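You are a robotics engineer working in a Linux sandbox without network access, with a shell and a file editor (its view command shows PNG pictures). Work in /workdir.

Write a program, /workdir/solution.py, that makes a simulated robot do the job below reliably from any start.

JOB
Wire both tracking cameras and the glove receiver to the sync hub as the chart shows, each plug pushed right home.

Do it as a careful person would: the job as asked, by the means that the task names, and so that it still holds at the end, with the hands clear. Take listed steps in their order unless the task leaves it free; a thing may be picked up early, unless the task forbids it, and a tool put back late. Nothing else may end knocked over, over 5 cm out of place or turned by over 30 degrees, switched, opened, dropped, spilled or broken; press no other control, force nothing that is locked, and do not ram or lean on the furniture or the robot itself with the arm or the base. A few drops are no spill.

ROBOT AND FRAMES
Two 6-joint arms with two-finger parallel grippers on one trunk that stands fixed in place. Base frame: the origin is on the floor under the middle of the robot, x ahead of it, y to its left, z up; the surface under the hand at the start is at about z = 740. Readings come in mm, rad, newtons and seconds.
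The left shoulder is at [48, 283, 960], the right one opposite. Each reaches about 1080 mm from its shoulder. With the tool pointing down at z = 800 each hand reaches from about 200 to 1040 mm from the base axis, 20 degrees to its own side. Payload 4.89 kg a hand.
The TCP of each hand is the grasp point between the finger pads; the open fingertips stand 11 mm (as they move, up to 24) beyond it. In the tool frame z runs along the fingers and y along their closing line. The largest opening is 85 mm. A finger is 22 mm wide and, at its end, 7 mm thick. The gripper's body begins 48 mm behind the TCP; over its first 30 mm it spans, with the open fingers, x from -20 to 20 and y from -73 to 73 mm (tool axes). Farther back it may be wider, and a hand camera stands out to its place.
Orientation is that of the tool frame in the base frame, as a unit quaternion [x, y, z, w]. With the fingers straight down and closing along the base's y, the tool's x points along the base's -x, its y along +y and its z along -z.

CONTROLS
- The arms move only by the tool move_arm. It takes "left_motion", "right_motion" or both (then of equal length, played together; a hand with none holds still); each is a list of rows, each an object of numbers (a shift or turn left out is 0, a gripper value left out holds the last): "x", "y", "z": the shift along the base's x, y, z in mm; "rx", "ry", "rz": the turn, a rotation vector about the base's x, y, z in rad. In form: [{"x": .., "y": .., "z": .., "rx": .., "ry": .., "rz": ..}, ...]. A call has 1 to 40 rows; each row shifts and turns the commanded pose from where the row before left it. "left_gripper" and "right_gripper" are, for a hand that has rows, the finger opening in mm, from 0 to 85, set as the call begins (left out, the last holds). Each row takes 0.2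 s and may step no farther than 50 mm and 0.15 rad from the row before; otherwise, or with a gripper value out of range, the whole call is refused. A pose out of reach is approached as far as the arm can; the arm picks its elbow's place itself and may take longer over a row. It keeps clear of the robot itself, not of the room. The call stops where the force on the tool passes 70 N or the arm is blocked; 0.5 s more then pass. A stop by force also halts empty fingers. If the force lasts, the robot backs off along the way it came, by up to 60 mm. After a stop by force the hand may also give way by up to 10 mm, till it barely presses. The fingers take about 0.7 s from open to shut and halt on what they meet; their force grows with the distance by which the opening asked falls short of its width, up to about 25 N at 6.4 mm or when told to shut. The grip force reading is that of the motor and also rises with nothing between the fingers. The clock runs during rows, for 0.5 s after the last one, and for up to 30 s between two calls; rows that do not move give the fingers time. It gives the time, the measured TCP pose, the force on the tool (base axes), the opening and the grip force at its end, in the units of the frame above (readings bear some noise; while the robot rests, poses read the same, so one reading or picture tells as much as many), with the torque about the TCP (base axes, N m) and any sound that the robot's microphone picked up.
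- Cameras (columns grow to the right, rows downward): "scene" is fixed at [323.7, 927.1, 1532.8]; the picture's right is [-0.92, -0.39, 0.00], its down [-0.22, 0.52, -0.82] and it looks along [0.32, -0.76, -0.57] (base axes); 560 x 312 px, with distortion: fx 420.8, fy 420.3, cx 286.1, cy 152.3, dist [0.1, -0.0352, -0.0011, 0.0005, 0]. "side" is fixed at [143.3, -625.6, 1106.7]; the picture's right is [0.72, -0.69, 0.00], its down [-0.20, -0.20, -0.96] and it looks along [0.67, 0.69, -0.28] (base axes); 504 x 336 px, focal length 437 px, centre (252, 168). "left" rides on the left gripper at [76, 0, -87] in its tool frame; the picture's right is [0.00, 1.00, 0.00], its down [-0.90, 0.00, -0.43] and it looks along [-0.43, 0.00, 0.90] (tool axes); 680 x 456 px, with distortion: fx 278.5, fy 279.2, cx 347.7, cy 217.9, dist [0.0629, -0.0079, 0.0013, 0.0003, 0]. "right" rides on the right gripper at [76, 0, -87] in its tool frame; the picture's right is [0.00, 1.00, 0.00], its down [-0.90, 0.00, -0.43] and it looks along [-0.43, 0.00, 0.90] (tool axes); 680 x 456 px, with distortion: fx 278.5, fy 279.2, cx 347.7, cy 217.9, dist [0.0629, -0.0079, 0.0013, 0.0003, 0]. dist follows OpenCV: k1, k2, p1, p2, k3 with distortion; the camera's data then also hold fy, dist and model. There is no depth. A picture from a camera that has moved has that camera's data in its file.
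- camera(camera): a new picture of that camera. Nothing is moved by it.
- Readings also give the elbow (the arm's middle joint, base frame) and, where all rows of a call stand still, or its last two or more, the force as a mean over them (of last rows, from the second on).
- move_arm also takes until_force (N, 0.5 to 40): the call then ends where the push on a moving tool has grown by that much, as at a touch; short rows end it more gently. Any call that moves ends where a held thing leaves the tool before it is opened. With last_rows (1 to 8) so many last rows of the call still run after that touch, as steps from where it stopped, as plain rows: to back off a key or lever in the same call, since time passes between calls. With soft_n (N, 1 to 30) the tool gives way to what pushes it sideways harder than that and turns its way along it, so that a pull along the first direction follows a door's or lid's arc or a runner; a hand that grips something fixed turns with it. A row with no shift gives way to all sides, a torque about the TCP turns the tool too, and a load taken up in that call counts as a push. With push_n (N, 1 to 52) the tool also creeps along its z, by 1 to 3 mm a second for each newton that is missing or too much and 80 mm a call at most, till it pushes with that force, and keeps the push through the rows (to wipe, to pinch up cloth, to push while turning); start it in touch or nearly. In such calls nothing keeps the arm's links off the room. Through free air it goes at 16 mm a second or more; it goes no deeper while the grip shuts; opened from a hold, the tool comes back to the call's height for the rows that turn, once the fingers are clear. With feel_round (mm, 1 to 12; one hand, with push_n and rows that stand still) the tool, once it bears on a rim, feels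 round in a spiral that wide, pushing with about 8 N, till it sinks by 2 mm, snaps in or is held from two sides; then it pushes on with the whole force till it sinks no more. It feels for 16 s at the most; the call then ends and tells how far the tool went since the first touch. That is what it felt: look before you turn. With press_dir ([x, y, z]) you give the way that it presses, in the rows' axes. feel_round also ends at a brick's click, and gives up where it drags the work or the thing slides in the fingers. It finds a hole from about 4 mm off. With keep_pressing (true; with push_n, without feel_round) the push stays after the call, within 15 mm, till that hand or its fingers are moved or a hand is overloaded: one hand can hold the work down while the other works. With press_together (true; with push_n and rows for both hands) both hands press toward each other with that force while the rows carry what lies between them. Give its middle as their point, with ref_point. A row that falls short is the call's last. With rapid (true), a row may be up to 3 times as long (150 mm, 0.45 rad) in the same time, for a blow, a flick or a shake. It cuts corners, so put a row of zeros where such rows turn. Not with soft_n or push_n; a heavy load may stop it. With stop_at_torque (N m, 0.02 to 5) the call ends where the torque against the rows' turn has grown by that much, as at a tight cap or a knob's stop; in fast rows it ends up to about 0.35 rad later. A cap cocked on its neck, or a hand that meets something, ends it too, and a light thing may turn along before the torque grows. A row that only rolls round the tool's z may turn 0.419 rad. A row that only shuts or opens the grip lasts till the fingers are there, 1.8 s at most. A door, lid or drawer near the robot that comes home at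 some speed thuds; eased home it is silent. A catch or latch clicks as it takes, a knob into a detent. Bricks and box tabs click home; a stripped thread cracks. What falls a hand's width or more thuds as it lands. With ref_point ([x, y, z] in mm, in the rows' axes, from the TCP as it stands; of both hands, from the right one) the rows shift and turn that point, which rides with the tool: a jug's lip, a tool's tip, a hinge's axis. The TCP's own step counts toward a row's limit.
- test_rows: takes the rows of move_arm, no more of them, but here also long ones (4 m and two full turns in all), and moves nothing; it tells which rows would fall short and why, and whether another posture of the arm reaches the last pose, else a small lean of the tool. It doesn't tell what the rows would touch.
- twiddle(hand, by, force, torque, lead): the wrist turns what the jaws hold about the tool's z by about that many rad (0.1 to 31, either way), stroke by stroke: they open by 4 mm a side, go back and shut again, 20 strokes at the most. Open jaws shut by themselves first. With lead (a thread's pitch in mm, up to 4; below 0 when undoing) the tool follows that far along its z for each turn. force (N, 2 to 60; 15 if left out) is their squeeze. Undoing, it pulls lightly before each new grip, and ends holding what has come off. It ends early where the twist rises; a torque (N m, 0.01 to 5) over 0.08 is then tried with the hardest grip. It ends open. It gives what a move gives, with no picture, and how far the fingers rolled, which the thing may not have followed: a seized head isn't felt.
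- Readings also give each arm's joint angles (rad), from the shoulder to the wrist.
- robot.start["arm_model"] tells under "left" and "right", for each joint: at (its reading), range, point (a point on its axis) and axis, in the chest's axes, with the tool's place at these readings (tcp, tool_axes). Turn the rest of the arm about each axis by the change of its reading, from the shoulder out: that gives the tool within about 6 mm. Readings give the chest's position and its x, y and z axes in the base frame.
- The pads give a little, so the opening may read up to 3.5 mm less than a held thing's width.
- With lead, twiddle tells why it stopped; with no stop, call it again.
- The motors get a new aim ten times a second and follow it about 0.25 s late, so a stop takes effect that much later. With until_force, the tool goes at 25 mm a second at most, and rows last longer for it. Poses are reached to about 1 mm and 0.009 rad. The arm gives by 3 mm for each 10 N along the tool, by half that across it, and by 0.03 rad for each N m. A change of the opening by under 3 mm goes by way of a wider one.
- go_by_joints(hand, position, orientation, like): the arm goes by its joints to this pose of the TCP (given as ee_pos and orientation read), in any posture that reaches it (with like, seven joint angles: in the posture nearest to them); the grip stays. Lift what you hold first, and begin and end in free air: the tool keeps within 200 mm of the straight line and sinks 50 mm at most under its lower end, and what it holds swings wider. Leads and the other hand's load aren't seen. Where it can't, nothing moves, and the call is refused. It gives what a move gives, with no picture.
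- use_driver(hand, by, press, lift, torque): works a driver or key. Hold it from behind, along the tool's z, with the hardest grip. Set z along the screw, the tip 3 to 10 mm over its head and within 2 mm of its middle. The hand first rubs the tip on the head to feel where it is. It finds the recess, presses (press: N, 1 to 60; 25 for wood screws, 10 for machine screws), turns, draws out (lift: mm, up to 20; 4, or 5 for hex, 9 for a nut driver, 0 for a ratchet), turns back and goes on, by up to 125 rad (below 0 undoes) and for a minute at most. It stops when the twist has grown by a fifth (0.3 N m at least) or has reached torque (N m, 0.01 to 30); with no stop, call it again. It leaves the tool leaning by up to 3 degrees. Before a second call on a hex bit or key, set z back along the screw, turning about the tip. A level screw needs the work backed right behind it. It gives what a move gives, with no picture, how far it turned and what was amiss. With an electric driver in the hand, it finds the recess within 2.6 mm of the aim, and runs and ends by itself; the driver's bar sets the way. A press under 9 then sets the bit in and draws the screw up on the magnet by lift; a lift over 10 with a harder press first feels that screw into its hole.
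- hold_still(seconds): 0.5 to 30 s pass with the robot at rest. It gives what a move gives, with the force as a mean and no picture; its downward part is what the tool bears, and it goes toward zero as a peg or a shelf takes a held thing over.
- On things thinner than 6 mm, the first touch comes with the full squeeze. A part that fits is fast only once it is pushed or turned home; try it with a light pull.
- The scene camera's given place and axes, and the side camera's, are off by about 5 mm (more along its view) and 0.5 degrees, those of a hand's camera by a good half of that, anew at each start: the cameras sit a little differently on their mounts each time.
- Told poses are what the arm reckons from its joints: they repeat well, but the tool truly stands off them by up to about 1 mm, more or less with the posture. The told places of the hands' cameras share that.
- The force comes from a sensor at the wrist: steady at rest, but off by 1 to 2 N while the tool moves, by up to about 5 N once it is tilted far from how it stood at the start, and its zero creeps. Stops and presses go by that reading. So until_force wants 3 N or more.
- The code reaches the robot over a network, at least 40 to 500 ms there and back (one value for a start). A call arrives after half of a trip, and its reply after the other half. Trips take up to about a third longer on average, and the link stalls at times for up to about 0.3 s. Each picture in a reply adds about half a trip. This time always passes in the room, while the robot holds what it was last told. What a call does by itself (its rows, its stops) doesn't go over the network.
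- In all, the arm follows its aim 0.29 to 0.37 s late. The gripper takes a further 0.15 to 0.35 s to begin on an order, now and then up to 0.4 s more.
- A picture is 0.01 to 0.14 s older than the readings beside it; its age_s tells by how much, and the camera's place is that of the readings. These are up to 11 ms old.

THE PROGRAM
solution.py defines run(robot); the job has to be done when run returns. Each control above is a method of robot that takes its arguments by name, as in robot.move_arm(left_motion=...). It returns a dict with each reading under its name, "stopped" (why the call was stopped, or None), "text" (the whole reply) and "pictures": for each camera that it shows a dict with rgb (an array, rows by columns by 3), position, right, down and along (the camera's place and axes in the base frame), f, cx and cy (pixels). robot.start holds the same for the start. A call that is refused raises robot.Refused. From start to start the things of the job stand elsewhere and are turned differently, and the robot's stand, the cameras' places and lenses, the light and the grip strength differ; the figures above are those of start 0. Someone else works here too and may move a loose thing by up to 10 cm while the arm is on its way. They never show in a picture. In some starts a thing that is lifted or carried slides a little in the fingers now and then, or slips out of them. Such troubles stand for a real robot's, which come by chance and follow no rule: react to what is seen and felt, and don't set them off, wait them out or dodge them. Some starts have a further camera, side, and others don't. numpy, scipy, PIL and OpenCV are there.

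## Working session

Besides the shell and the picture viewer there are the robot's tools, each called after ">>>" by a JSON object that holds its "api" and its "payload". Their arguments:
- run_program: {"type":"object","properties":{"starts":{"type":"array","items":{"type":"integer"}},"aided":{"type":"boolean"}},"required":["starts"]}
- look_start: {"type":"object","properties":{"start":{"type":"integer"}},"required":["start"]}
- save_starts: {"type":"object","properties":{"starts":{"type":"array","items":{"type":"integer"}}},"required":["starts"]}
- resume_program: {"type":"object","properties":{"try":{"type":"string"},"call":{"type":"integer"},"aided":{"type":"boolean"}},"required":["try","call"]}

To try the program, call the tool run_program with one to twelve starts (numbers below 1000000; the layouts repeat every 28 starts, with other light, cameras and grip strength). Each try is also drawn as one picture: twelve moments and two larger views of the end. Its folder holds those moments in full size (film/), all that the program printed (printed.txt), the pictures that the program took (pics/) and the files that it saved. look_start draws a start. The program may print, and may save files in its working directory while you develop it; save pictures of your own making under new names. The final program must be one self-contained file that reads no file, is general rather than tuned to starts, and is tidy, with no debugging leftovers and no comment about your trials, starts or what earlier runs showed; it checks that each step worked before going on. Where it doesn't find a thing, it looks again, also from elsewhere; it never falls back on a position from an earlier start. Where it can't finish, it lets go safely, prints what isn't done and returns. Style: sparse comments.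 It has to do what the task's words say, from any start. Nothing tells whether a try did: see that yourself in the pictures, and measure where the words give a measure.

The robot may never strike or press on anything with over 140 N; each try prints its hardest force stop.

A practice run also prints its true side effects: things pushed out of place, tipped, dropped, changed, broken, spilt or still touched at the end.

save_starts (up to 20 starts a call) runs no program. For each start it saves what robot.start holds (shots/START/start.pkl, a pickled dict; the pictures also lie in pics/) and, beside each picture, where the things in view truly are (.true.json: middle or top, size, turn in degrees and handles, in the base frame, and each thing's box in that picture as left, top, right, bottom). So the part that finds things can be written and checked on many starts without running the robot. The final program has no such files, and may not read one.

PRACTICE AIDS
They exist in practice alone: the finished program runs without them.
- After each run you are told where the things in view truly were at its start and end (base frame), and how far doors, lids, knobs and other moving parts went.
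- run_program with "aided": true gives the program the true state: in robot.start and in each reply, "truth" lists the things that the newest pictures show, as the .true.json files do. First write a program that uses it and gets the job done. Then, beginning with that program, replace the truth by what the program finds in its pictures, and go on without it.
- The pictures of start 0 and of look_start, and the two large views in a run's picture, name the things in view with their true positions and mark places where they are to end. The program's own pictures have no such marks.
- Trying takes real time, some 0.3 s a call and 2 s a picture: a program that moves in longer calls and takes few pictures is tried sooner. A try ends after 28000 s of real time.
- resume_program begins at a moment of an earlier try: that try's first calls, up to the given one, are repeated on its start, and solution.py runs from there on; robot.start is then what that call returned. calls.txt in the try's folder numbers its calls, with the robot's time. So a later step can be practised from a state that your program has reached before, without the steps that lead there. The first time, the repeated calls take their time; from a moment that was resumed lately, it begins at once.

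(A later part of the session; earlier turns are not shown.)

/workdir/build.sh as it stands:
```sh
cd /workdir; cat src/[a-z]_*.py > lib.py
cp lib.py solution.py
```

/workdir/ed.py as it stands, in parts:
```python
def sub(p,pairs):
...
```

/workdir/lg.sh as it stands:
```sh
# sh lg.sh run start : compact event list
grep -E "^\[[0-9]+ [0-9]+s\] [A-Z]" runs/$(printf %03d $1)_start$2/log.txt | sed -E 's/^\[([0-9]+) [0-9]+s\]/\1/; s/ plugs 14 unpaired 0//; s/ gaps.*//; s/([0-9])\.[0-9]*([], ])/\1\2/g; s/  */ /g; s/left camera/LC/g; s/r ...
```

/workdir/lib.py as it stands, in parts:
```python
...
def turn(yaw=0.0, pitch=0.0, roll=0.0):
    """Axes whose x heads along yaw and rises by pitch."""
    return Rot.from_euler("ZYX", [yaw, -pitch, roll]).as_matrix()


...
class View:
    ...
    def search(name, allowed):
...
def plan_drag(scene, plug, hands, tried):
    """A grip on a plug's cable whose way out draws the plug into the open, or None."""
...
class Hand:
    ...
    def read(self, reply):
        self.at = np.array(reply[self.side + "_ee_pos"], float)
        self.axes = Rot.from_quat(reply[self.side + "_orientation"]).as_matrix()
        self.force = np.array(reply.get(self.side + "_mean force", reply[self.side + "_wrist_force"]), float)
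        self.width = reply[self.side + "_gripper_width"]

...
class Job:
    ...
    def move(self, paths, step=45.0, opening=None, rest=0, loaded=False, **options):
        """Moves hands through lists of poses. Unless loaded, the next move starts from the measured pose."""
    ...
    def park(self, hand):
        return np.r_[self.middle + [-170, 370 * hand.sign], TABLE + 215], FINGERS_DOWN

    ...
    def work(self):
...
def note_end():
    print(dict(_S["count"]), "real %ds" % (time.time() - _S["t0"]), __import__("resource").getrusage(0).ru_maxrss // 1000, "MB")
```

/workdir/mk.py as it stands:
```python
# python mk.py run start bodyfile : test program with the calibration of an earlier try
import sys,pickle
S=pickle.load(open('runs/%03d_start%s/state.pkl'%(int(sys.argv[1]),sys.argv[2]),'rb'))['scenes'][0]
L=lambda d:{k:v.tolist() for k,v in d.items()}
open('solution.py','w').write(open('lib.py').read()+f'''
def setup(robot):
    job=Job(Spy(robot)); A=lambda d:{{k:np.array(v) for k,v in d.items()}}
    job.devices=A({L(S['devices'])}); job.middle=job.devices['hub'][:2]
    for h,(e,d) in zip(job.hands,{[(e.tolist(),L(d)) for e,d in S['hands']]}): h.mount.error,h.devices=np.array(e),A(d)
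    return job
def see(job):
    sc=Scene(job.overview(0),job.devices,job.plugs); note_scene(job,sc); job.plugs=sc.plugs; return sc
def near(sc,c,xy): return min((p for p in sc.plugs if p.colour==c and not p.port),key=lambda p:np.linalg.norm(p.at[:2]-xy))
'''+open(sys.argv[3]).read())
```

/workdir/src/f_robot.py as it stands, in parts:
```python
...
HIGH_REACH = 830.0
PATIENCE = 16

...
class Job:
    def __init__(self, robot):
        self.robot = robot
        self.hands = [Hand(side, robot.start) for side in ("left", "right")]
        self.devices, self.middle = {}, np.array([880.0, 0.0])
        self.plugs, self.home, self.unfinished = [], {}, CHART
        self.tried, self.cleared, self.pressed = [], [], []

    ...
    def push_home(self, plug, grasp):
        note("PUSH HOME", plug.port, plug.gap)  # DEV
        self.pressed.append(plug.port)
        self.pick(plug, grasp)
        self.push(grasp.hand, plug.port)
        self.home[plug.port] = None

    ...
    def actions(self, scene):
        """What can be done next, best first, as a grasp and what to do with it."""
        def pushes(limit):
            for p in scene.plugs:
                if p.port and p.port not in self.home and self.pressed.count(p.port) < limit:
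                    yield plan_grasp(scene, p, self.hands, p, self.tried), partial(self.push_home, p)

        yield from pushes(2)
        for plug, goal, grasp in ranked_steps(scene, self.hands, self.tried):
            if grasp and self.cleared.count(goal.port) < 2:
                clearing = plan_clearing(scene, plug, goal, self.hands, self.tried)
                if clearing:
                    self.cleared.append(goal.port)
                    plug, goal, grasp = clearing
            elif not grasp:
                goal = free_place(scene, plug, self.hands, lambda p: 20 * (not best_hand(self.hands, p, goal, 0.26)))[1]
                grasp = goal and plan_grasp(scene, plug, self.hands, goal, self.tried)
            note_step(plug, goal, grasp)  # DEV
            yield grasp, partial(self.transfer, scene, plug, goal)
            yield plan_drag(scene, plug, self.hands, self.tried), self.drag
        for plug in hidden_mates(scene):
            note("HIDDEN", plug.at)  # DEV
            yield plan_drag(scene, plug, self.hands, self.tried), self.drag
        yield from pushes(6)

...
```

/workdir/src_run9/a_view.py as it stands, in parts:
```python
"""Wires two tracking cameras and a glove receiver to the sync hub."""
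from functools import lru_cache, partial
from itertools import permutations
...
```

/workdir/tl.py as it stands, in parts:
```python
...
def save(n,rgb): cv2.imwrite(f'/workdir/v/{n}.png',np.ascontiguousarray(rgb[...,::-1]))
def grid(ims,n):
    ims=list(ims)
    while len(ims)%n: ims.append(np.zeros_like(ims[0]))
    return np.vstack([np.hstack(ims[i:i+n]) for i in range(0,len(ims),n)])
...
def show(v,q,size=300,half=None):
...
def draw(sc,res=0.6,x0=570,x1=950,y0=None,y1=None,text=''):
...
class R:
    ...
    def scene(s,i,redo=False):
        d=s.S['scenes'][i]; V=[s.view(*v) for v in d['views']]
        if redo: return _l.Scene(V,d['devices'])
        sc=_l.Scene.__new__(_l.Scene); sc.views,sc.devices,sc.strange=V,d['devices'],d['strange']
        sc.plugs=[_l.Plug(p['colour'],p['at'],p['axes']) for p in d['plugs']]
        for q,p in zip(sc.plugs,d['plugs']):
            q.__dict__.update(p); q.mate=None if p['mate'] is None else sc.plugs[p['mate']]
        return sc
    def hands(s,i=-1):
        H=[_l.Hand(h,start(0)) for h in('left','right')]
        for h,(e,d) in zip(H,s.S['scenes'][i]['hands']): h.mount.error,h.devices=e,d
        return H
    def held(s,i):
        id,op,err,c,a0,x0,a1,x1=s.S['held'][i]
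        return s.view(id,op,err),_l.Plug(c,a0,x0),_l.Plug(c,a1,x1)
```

```bash
cd /workdir; grep -E "entered" runs/012_start54/log.txt | sed -E 's/  */ /g' | cut -c1-130; grep -A6 "^\[91 .*entered" runs/012_start54/log.txt | sed -E 's/  */ /g'| cut -c1-130; grep SCENE runs/012_start54/log.txt | tail -1; tail -2 runs/012_start54/calls.txt; cat > x3.py <<'E'
def run(robot):
    job=setup(robot); job.work(); job.move({hand: [job.park(hand)] for hand in job.hands}); print(job.unfinished); note_end()
E
python mk.py 9 54 x3.py
```

```text
[27 42s] entered 3.59 2.13 side [ 3.59 -0.26 -0.97] [-2.13 -0.37 -2.9 ]
[59 96s] entered 2.21 8.13 side [ 2.21 -0.13 0.75] [-8.13 -0.25 2.89]
[88 146s] entered -0.99 16.25 side [-0.99 0.47 -0.02] [-16.25 -0.62 0.63]
[91 151s] entered 1.93 4.75 side [ 1.93 0.54 -1.5 ] [-4.75 0.66 -2.78]
[122 204s] entered 2.34 9.06 side [ 2.34 -0.82 0.8 ] [-9.06 2.52 3.78]
[201 339s] entered 2.57 7.96 side [ 2.57 -0.55 1.08] [-7.96 0.49 4.59]
[91 151s] entered 1.93 4.75 side [ 1.93 0.54 -1.5 ] [-4.75 0.66 -2.78]
[92 154s] mv r [ 877.6 -174.6 785.2] [-8.28 0.75 -1.1 ] F [-25.69 -1.44 1.44] w 14.8 
[93 156s] mv r [ 877.4 -174.8 784.8] [-1.2 0.54 -1.5 ] F [-3.3 2.1 -3.4] w 14.8 
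[93 156s] NOSNAP ('right camera', 1)
[94 157s] mv r [ 878.4 -175.4 786.8] [-0.2 -0.06 0.5 ] F [-1.19 0.11 -1.52] w 21.3 
[95 159s] mv r [ 873. -175.4 889.4] [-0.45 0.16 -0.6 ] F [-0.8 -0.9 -1.2] w 21.3 
[107 175s] SCENE 3 plugs 14 unpaired 0 gaps [-0.78 6.13 -0.62]
[217 363s] SCENE 7 plugs 14 unpaired 0 gaps [ 0.11 -0.96  6.06 -0.13 -0.61]
263 430.0 s camera
264 430.3 s camera
```

>>> {"api": "resume_program", "payload": {"try": "012_start54", "call": 264}}

```text
start 54: the program ran to its end; ended at 1482 s after 542 calls; force stops 0; side effects: none; picture: runs/013_start54/film.png
truly, at the start (base frame, mm): blue data lead middle [742.0, 283.0, 743.0]; blue plug middle [836.0, 341.0, 747.0], turned -72.0 degrees; blue plug middle [852.0, 292.0, 747.0], turned -72.0 degrees; yellow sync lead middle [688.0, 241.0, 744.0]; yellow plug middle [798.0, 243.0, 748.0], turned -103.0 degrees; yellow plug middle [788.0, 192.0, 747.0], turned -103.0 degrees; red power lead middle [715.0, 112.0, 743.0]; red plug middle [818.0, 146.0, 747.0], turned -86.0 degrees; red plug middle [822.0, 94.0, 747.0], turned -86.0 degrees; blue data lead middle [665.0, 1.0, 743.0]; blue plug middle [773.0, 18.0, 747.0], turned -95.0 degrees; blue plug middle [769.0, -34.0, 747.0], turned -95.0 degrees; yellow sync lead middle [714.0, -78.0, 744.0]; yellow plug middle [824.0, -81.0, 747.0], turned -106.0 degrees; yellow plug middle [809.0, -131.0, 747.0], turned -106.0 degrees; red power lead middle [623.0, -129.0, 743.0]
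truly, at the end (base frame, mm): blue data lead middle [784.0, 207.0, 757.0]; blue plug middle [885.0, 281.0, 770.0], turned -90.0 degrees; blue plug middle [885.0, 143.0, 770.0], turned -90.0 degrees; yellow sync lead middle [783.0, 177.0, 755.0]; yellow plug middle [885.0, 245.0, 770.0], turned -90.0 degrees; yellow plug middle [885.0, 107.0, 770.0], turned -90.0 degrees; red power lead middle [783.0, 140.0, 755.0]; red plug middle [883.0, 209.0, 770.0], turned -90.0 degrees; red plug middle [883.0, 71.0, 769.0], turned -90.0 degrees; blue data lead middle [788.0, -51.0, 754.0]; blue plug middle [885.0, 35.0, 770.0], turned -90.0 degrees; blue plug middle [885.0, -139.0, 770.0], turned -90.0 degrees; yellow sync lead middle [788.0, -94.0, 756.0]; yellow plug middle [885.0, -1.0, 770.0], turned -90.0 degrees; yellow plug middle [885.0, -175.0, 770.0], turned -91.0 degrees; red power lead middle [789.0, -114.0, 757.0]
Looking again: the fingers met something on the way in.
Looking again: the fingers met something on the way in.
Looking again: the fingers met something on the way in.
Looking again: a cable runs between the fingers.
Looking again: a cable runs between the fingers.
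Looking again: a cable runs between the fingers.
[]
{'SCENE': 24, 'PUSH HOME': 5, 'STEP': 15, 'SNAP': 9, 'MOVE': 2, 'CLINGS': 1, 'SLID': 1, 'SETBACK:the fingers met something on the way in': 3, 'SETBACK:a cable runs between the fingers': 3, 'BLOCKED': 1, 'DRAG': 1} real 1425s 252 MB
```

```bash
cd /workdir && sh build.sh; grep -E "PUSH|SCENE|heard|SETB" runs/013_start54/log.txt | sed -E 's/  */ /g' | cut -c1-130 | head -18; python - <<'E'
from tl import *
r=R(12,54)
ims=[]
for i in (12,13,8,29):
    v,p,q=r.held(i); ims.append(show(v,q,300))
save('a',grid(ims,4))
E
```

```text
[12 274s] SCENE 0 plugs 14 unpaired 0 gaps [ 0.27 -0.69 6.34 0.07 -0.41]
[12 274s] PUSH HOME ('left camera', 0) 0.27
[34 304s] SCENE 1 plugs 14 unpaired 0 gaps [-0.11 -0.66 6.23 -0.05 -0.66]
[34 304s] PUSH HOME ('hub', 3) -0.66
[56 332s] SCENE 2 plugs 14 unpaired 0 gaps [ 0.05 -0.59 6.17 -0.53 0.13]
[56 332s] PUSH HOME ('right camera', 1) 6.17
[62 341s] mv r [ 877.4 -174.1 789.2] [-6.4 -0.29 0.4 ] F [-23.39 -2.65 4.33] w 14.8 ['heard: snap']
[77 362s] SCENE 3 plugs 14 unpaired 0 gaps [-0.03 -1.06 0.34 -0.42 0.26]
[77 362s] PUSH HOME ('left camera', 2) -0.42
[100 394s] SCENE 4 plugs 14 unpaired 0 gaps [-0.05 -0.57 0.38 -0.6 0.17]
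[100 394s] PUSH HOME ('hub', 2) 0.17
[122 425s] SCENE 5 plugs 14 unpaired 0 gaps [ 0.08 -0.66 0.36 -0.43 -0.02]
[133 457s] mv r [ 879.5 -138.5 790.6] [-5.54 0.6 0.49] F [-17.94 -1.27 1.85] w 14.8 ['heard: snap']
[148 479s] SCENE 6 plugs 14 unpaired 0 gaps [ 0.01 -0.59 0.01 0.23 0.13 -0.45]
[174 546s] SCENE 7 plugs 14 unpaired 0 gaps [-0.06 0.03 -0.73 0.33 -0.02 -0.32]
[185 578s] mv r [879.5 -36.8 790.1] [-5.13 0.49 0.19] F [-18.37 -3.38 1.75] w 14.8 ['heard: snap']
[200 601s] SCENE 8 plugs 14 unpaired 0 gaps [ 0.07 0.11 -0.59 0.57 -0.43 -0.55 0.15]
[213 646s] mv r [878.1 -0.5 788.2] [-4.9 0.67 -1.09] F [-16.16 -1.01 -1.78] w 15.1 ['heard: snap']
```

View /workdir/v/a.png

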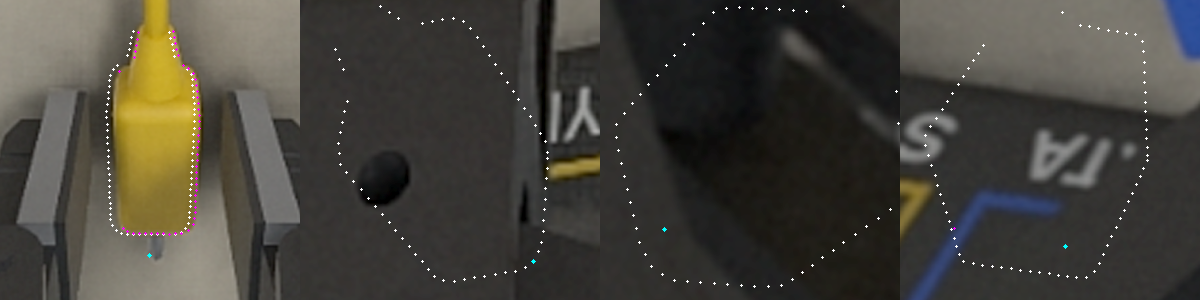

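```bash
cd /workdir && sh lg.sh 13 54 | cut -c1-170 | sed -n 11,26p; python - <<'E'
from tl import *
import glob
r=R(13,54); print(len(r.files), [f.split('/')[-1] for f in r.files[:3]], r.S['scenes'][-1]['views'][-1][0])
n=r.S['scenes'][-1]['views'][-1][0][0]+1; r.files=r.files[-n:]
import re
ks=[int(k) for k in re.findall(r'SCENE (\d+)(?:(?!SCENE).)*SETBACK',open(r.d+'/log.txt').read(),re.S)]; print(ks)
save('a',grid([draw(r.scene(k),0.7,660,920,40,360,text=str(k)) for k in (ks[0],ks[3],ks[-1]+1)],3))
E
```

```text
228 s9 | MOVE yellow [812 251 747] -12 [809 356 747] l 1 25 [[-2 -0 -1]] [-2 -0]
252 s10 | STEP red [758 -129 747] -47 RC 2 r 6 25 [[30 -32 7] [30 -0 7] [30 -0 -4] [-2 -0 -4]] [-2 -32] | SETBACK the fingers met something on the way in
270 s11 | STEP yellow [809 356 747] 16 LC 1 l 0 25 [[-2 0 -4]] [-2 -0] | SNAP LC 1
297 s12 | STEP yellow [786 192 747] -13 hub 1 l 3 25 [[-2 -14 9] [-2 -0 9] [-2 -0 -4]] [-2 -0] | SETBACK the fingers met something on the way in
315 s13 | STEP yellow [791 169 747] -36 hub 1 l 1 25 [[1 -0 -4]] [-2 -0] | SNAP hub 1
342 s14 | STEP red [759 -102 747] -34 RC 2 r 6 25 [[40 -26 7] [40 0 7] [40 0 -1] [-2 0 -1]] [-2 -8] | SETBACK the fingers met something on the way in
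360 s15 | STEP red [753 -104 747] -48 RC 2 r 6 25 [[30 -9 7] [30 -0 7] [30 -0 -1] [-2 -0 -1]] [-2 16] | SETBACK a cable runs between the fingers
379 s16 | STEP red [754 -104 747] -47 RC 2 r 7 25 [[40 -26 7] [40 0 7] [40 0 -1] [-2 0 -1]] [-2 -0] | SETBACK a cable runs between the fingers
398 s17 | STEP red [756 -104 747] -47 RC 2 r 7 25 [[18 -14 10] [18 -0 10] [19 -0 -0] [1 -0 -1]] [-2 16] | SETBACK a cable runs between the fingers
417 s18 | STEP green [845 -303 747] -8 hub 6 r 0 25 [[-2 -0 -4]] [-2 0] | SNAP hub 6
443 s19 | STEP green [821 -282 747] -56 G 0 r 0 25 [[-2 -0 -4]] [-2 -0] | SNAP G 0
469 s20 | STEP red [757 -105 747] -47 RC 2 r 10 25 [[30 -32 7] [30 -0 7] [30 -0 -1] [-2 -0 -1]] [-10 24] | SNAP RC 2
496 s21 | BLOCKED blue [872 294 747] | DRAG [[810 259 740]] [-129 -1 0] 5.05
514 s22 | STEP blue [803 259 747] 8 hub 0 l 1 25 [[-6 0 -4]] [-2 -0] | SNAP hub 0
541 s23
255 ['305_right.png', '307_left.png', '308_right.png'] (253, 'right')
[10, 12, 14, 15, 16, 17]
```

View /workdir/v/a.png

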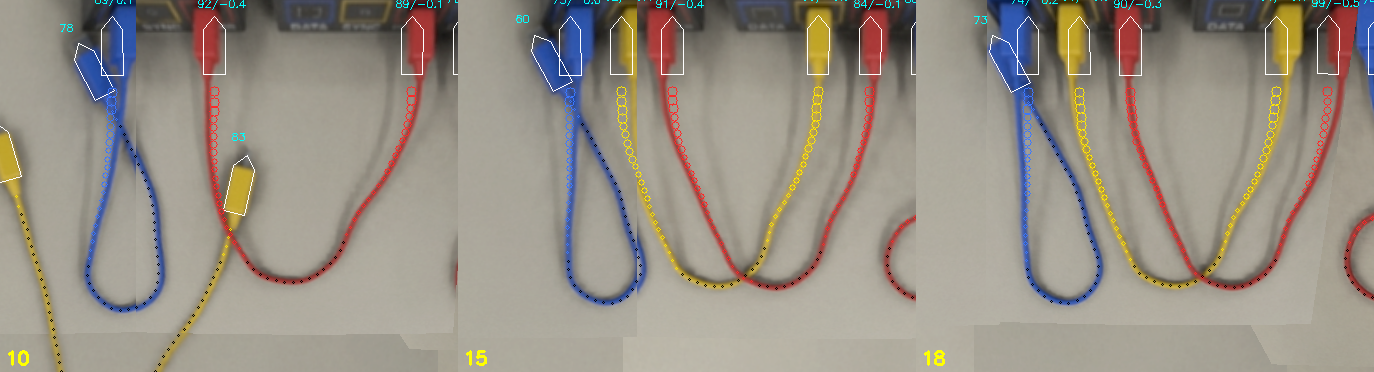

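```bash
cd /workdir && cat > t22.py <<'E'
import glob,re,collections
B=collections.defaultdict(collections.Counter)
for f in sorted(glob.glob('runs/0*/log.txt')):
    if int(f[5:8])<7: continue
    for part in open(f).read().split('SCENE ')[1:]:
        m=re.findall(r"(?:STEP|MOVE) .*\('[lr]', ([\d.]+)",part); d=re.findall(r"DRAG .* ([\d.]+)\n",part); s=re.search(r'SETBACK (.{12})',part)
        if d: B['drag',int(float(d[-1])//4*4)][s[1] if s else 'stop' if 'stopped' in part else 'ok']+=1
        elif m: B['grasp',int(float(m[-1])//2*2)][s[1] if s else 'ok']+=1
for k in sorted(B): print(k,dict(B[k]))
E
python t22.py; OMP_NUM_THREADS=1 python - <<'E'
from tl import *
from lib import *
for run,st,k,c,xy in [(13,54,10,2,(758,-129)),(13,54,14,2,(758,-102)),(13,54,16,2,(758,-102)),(9,24,16,2,(749,-125)),(8,35,14,0,(747,6)),(8,44,13,0,(738,188)),(8,38,20,2,(751,-117))]:
    r=R(run,st); r.view=lambda *a:None; sc=r.scene(k); p=min((p for p in sc.plugs if p.colour==c),key=lambda p:np.linalg.norm(p.at[:2]-xy))
    g=plan_drag(sc,p,r.hands(),[]); print(run,st,k,g and (round(g.cost,1),g.way-p.at,g.out@turn(p.yaw)))
E
```

```text
('drag', 0) {'ok': 12, 'stop': 2}
('drag', 4) {'ok': 3, 'the fingers ': 1}
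('drag', 8) {'ok': 2, 'stop': 2}
('drag', 12) {'ok': 1}
('drag', 16) {'ok': 1}
('grasp', 0) {'ok': 516, 'the lead was': 2, 'the fingers ': 1, 'a cable runs': 1}
('grasp', 2) {'ok': 26, 'the fingers ': 6, 'a cable runs': 3, 'the plug doe': 1, 'the lead was': 1}
('grasp', 4) {'ok': 17, 'the fingers ': 7, 'the plug doe': 1}
('grasp', 6) {'the fingers ': 6, 'a cable runs': 3}
('grasp', 8) {'ok': 2}
('grasp', 10) {'the fingers ': 1, 'ok': 2}
('grasp', 12) {'the fingers ': 1, 'ok': 1}
13 54 10 (np.float64(4.9), array([[-48.96,  86.42,  -6.7 ]]), array([-31.2 , -51.25,   0.  ]))
13 54 14 (np.float64(1.9), array([[-47.62,  42.58,  -6.7 ]]), array([-33.25, -49.94,   0.  ]))
13 54 16 (np.float64(4.7), array([[-42.34,  75.66,  -6.7 ]]), array([-32.46, -50.46,   0.  ]))
9 24 16 (np.float64(2.1), array([[-36.7 , -20.2 ,  -6.88]]), array([-86.73, -31.26,   0.  ]))
8 35 14 (np.float64(1.3), array([[-40.46,  10.95,  -6.5 ]]), array([-29.61, -20.57,   0.  ]))
8 44 13 (np.float64(5.3), array([[-41.43,   4.15,  -6.7 ]]), array([-24.12,  26.8 ,   0.  ]))
8 38 20 (np.float64(2.8), array([[-34.85, -69.52,  -6.7 ]]), array([-92.58,  33.61,   0.  ]))
```

```bash
cd /workdir && python - <<'E'
from ed import sub
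sub('src/a_view.py',[('from functools','from collections import Counter\nfrom functools')])
sub('src/f_robot.py',[
('self.tried, self.cleared, self.pressed = [], [], []','self.tried, self.spent = [], Counter()'),
('self.pressed.append(plug.port)','self.spent["push", plug.port] += 1'),
('self.pressed.count(p.port)','self.spent["push", p.port]'),
('''            if grasp and self.cleared.count(goal.port) < 2:''','''            if grasp and grasp.cost > 3:
                drag = plan_drag(scene, plug, self.hands, self.tried)
                if drag and drag.cost + 1 + 2 * self.spent["drag", goal.port] < grasp.cost:
                    self.spent["drag", goal.port] += 1
                    yield drag, self.drag
            if grasp and self.spent["clear", goal.port] < 2:'''),
('self.cleared.append(goal.port)','self.spent["clear", goal.port] += 1'),
('PATIENCE = 16','PATIENCE = 20'),
])
E
cat > final.sh <<'E'
cd /workdir; cat src/[a-f]_*.py | grep -v '# DEV$' > final.py
E
sh final.sh; sh build.sh; python -c "import final, solution"; OMP_NUM_THREADS=1 python t12.py 9:24:16 8:46:11 9:28:2 | sed 's/  */ /g' | cut -c1-150; rm -rf src_run14; cp -r src src_run14
```

```text
24 16 14 0 0.5 drag [[ 712.47 -145.44 741.04]] [-62.97 -67.34 0. ] 2.077242224791911
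 plan 3.6
46 11 14 0 0.5 drag [[785.69 268.2 740.8 ]] [ 7.5 39.29 0. ] 1.0333333333333334
28 2 14 0 0.5 MOVE blue [778.27 -36.52 747.5 ] 4 [739.68 82.48 747.5 ] ('r', 0.1, 25, ([[-2. , 0. , -4.58]]), ([-2., -0.]))
```

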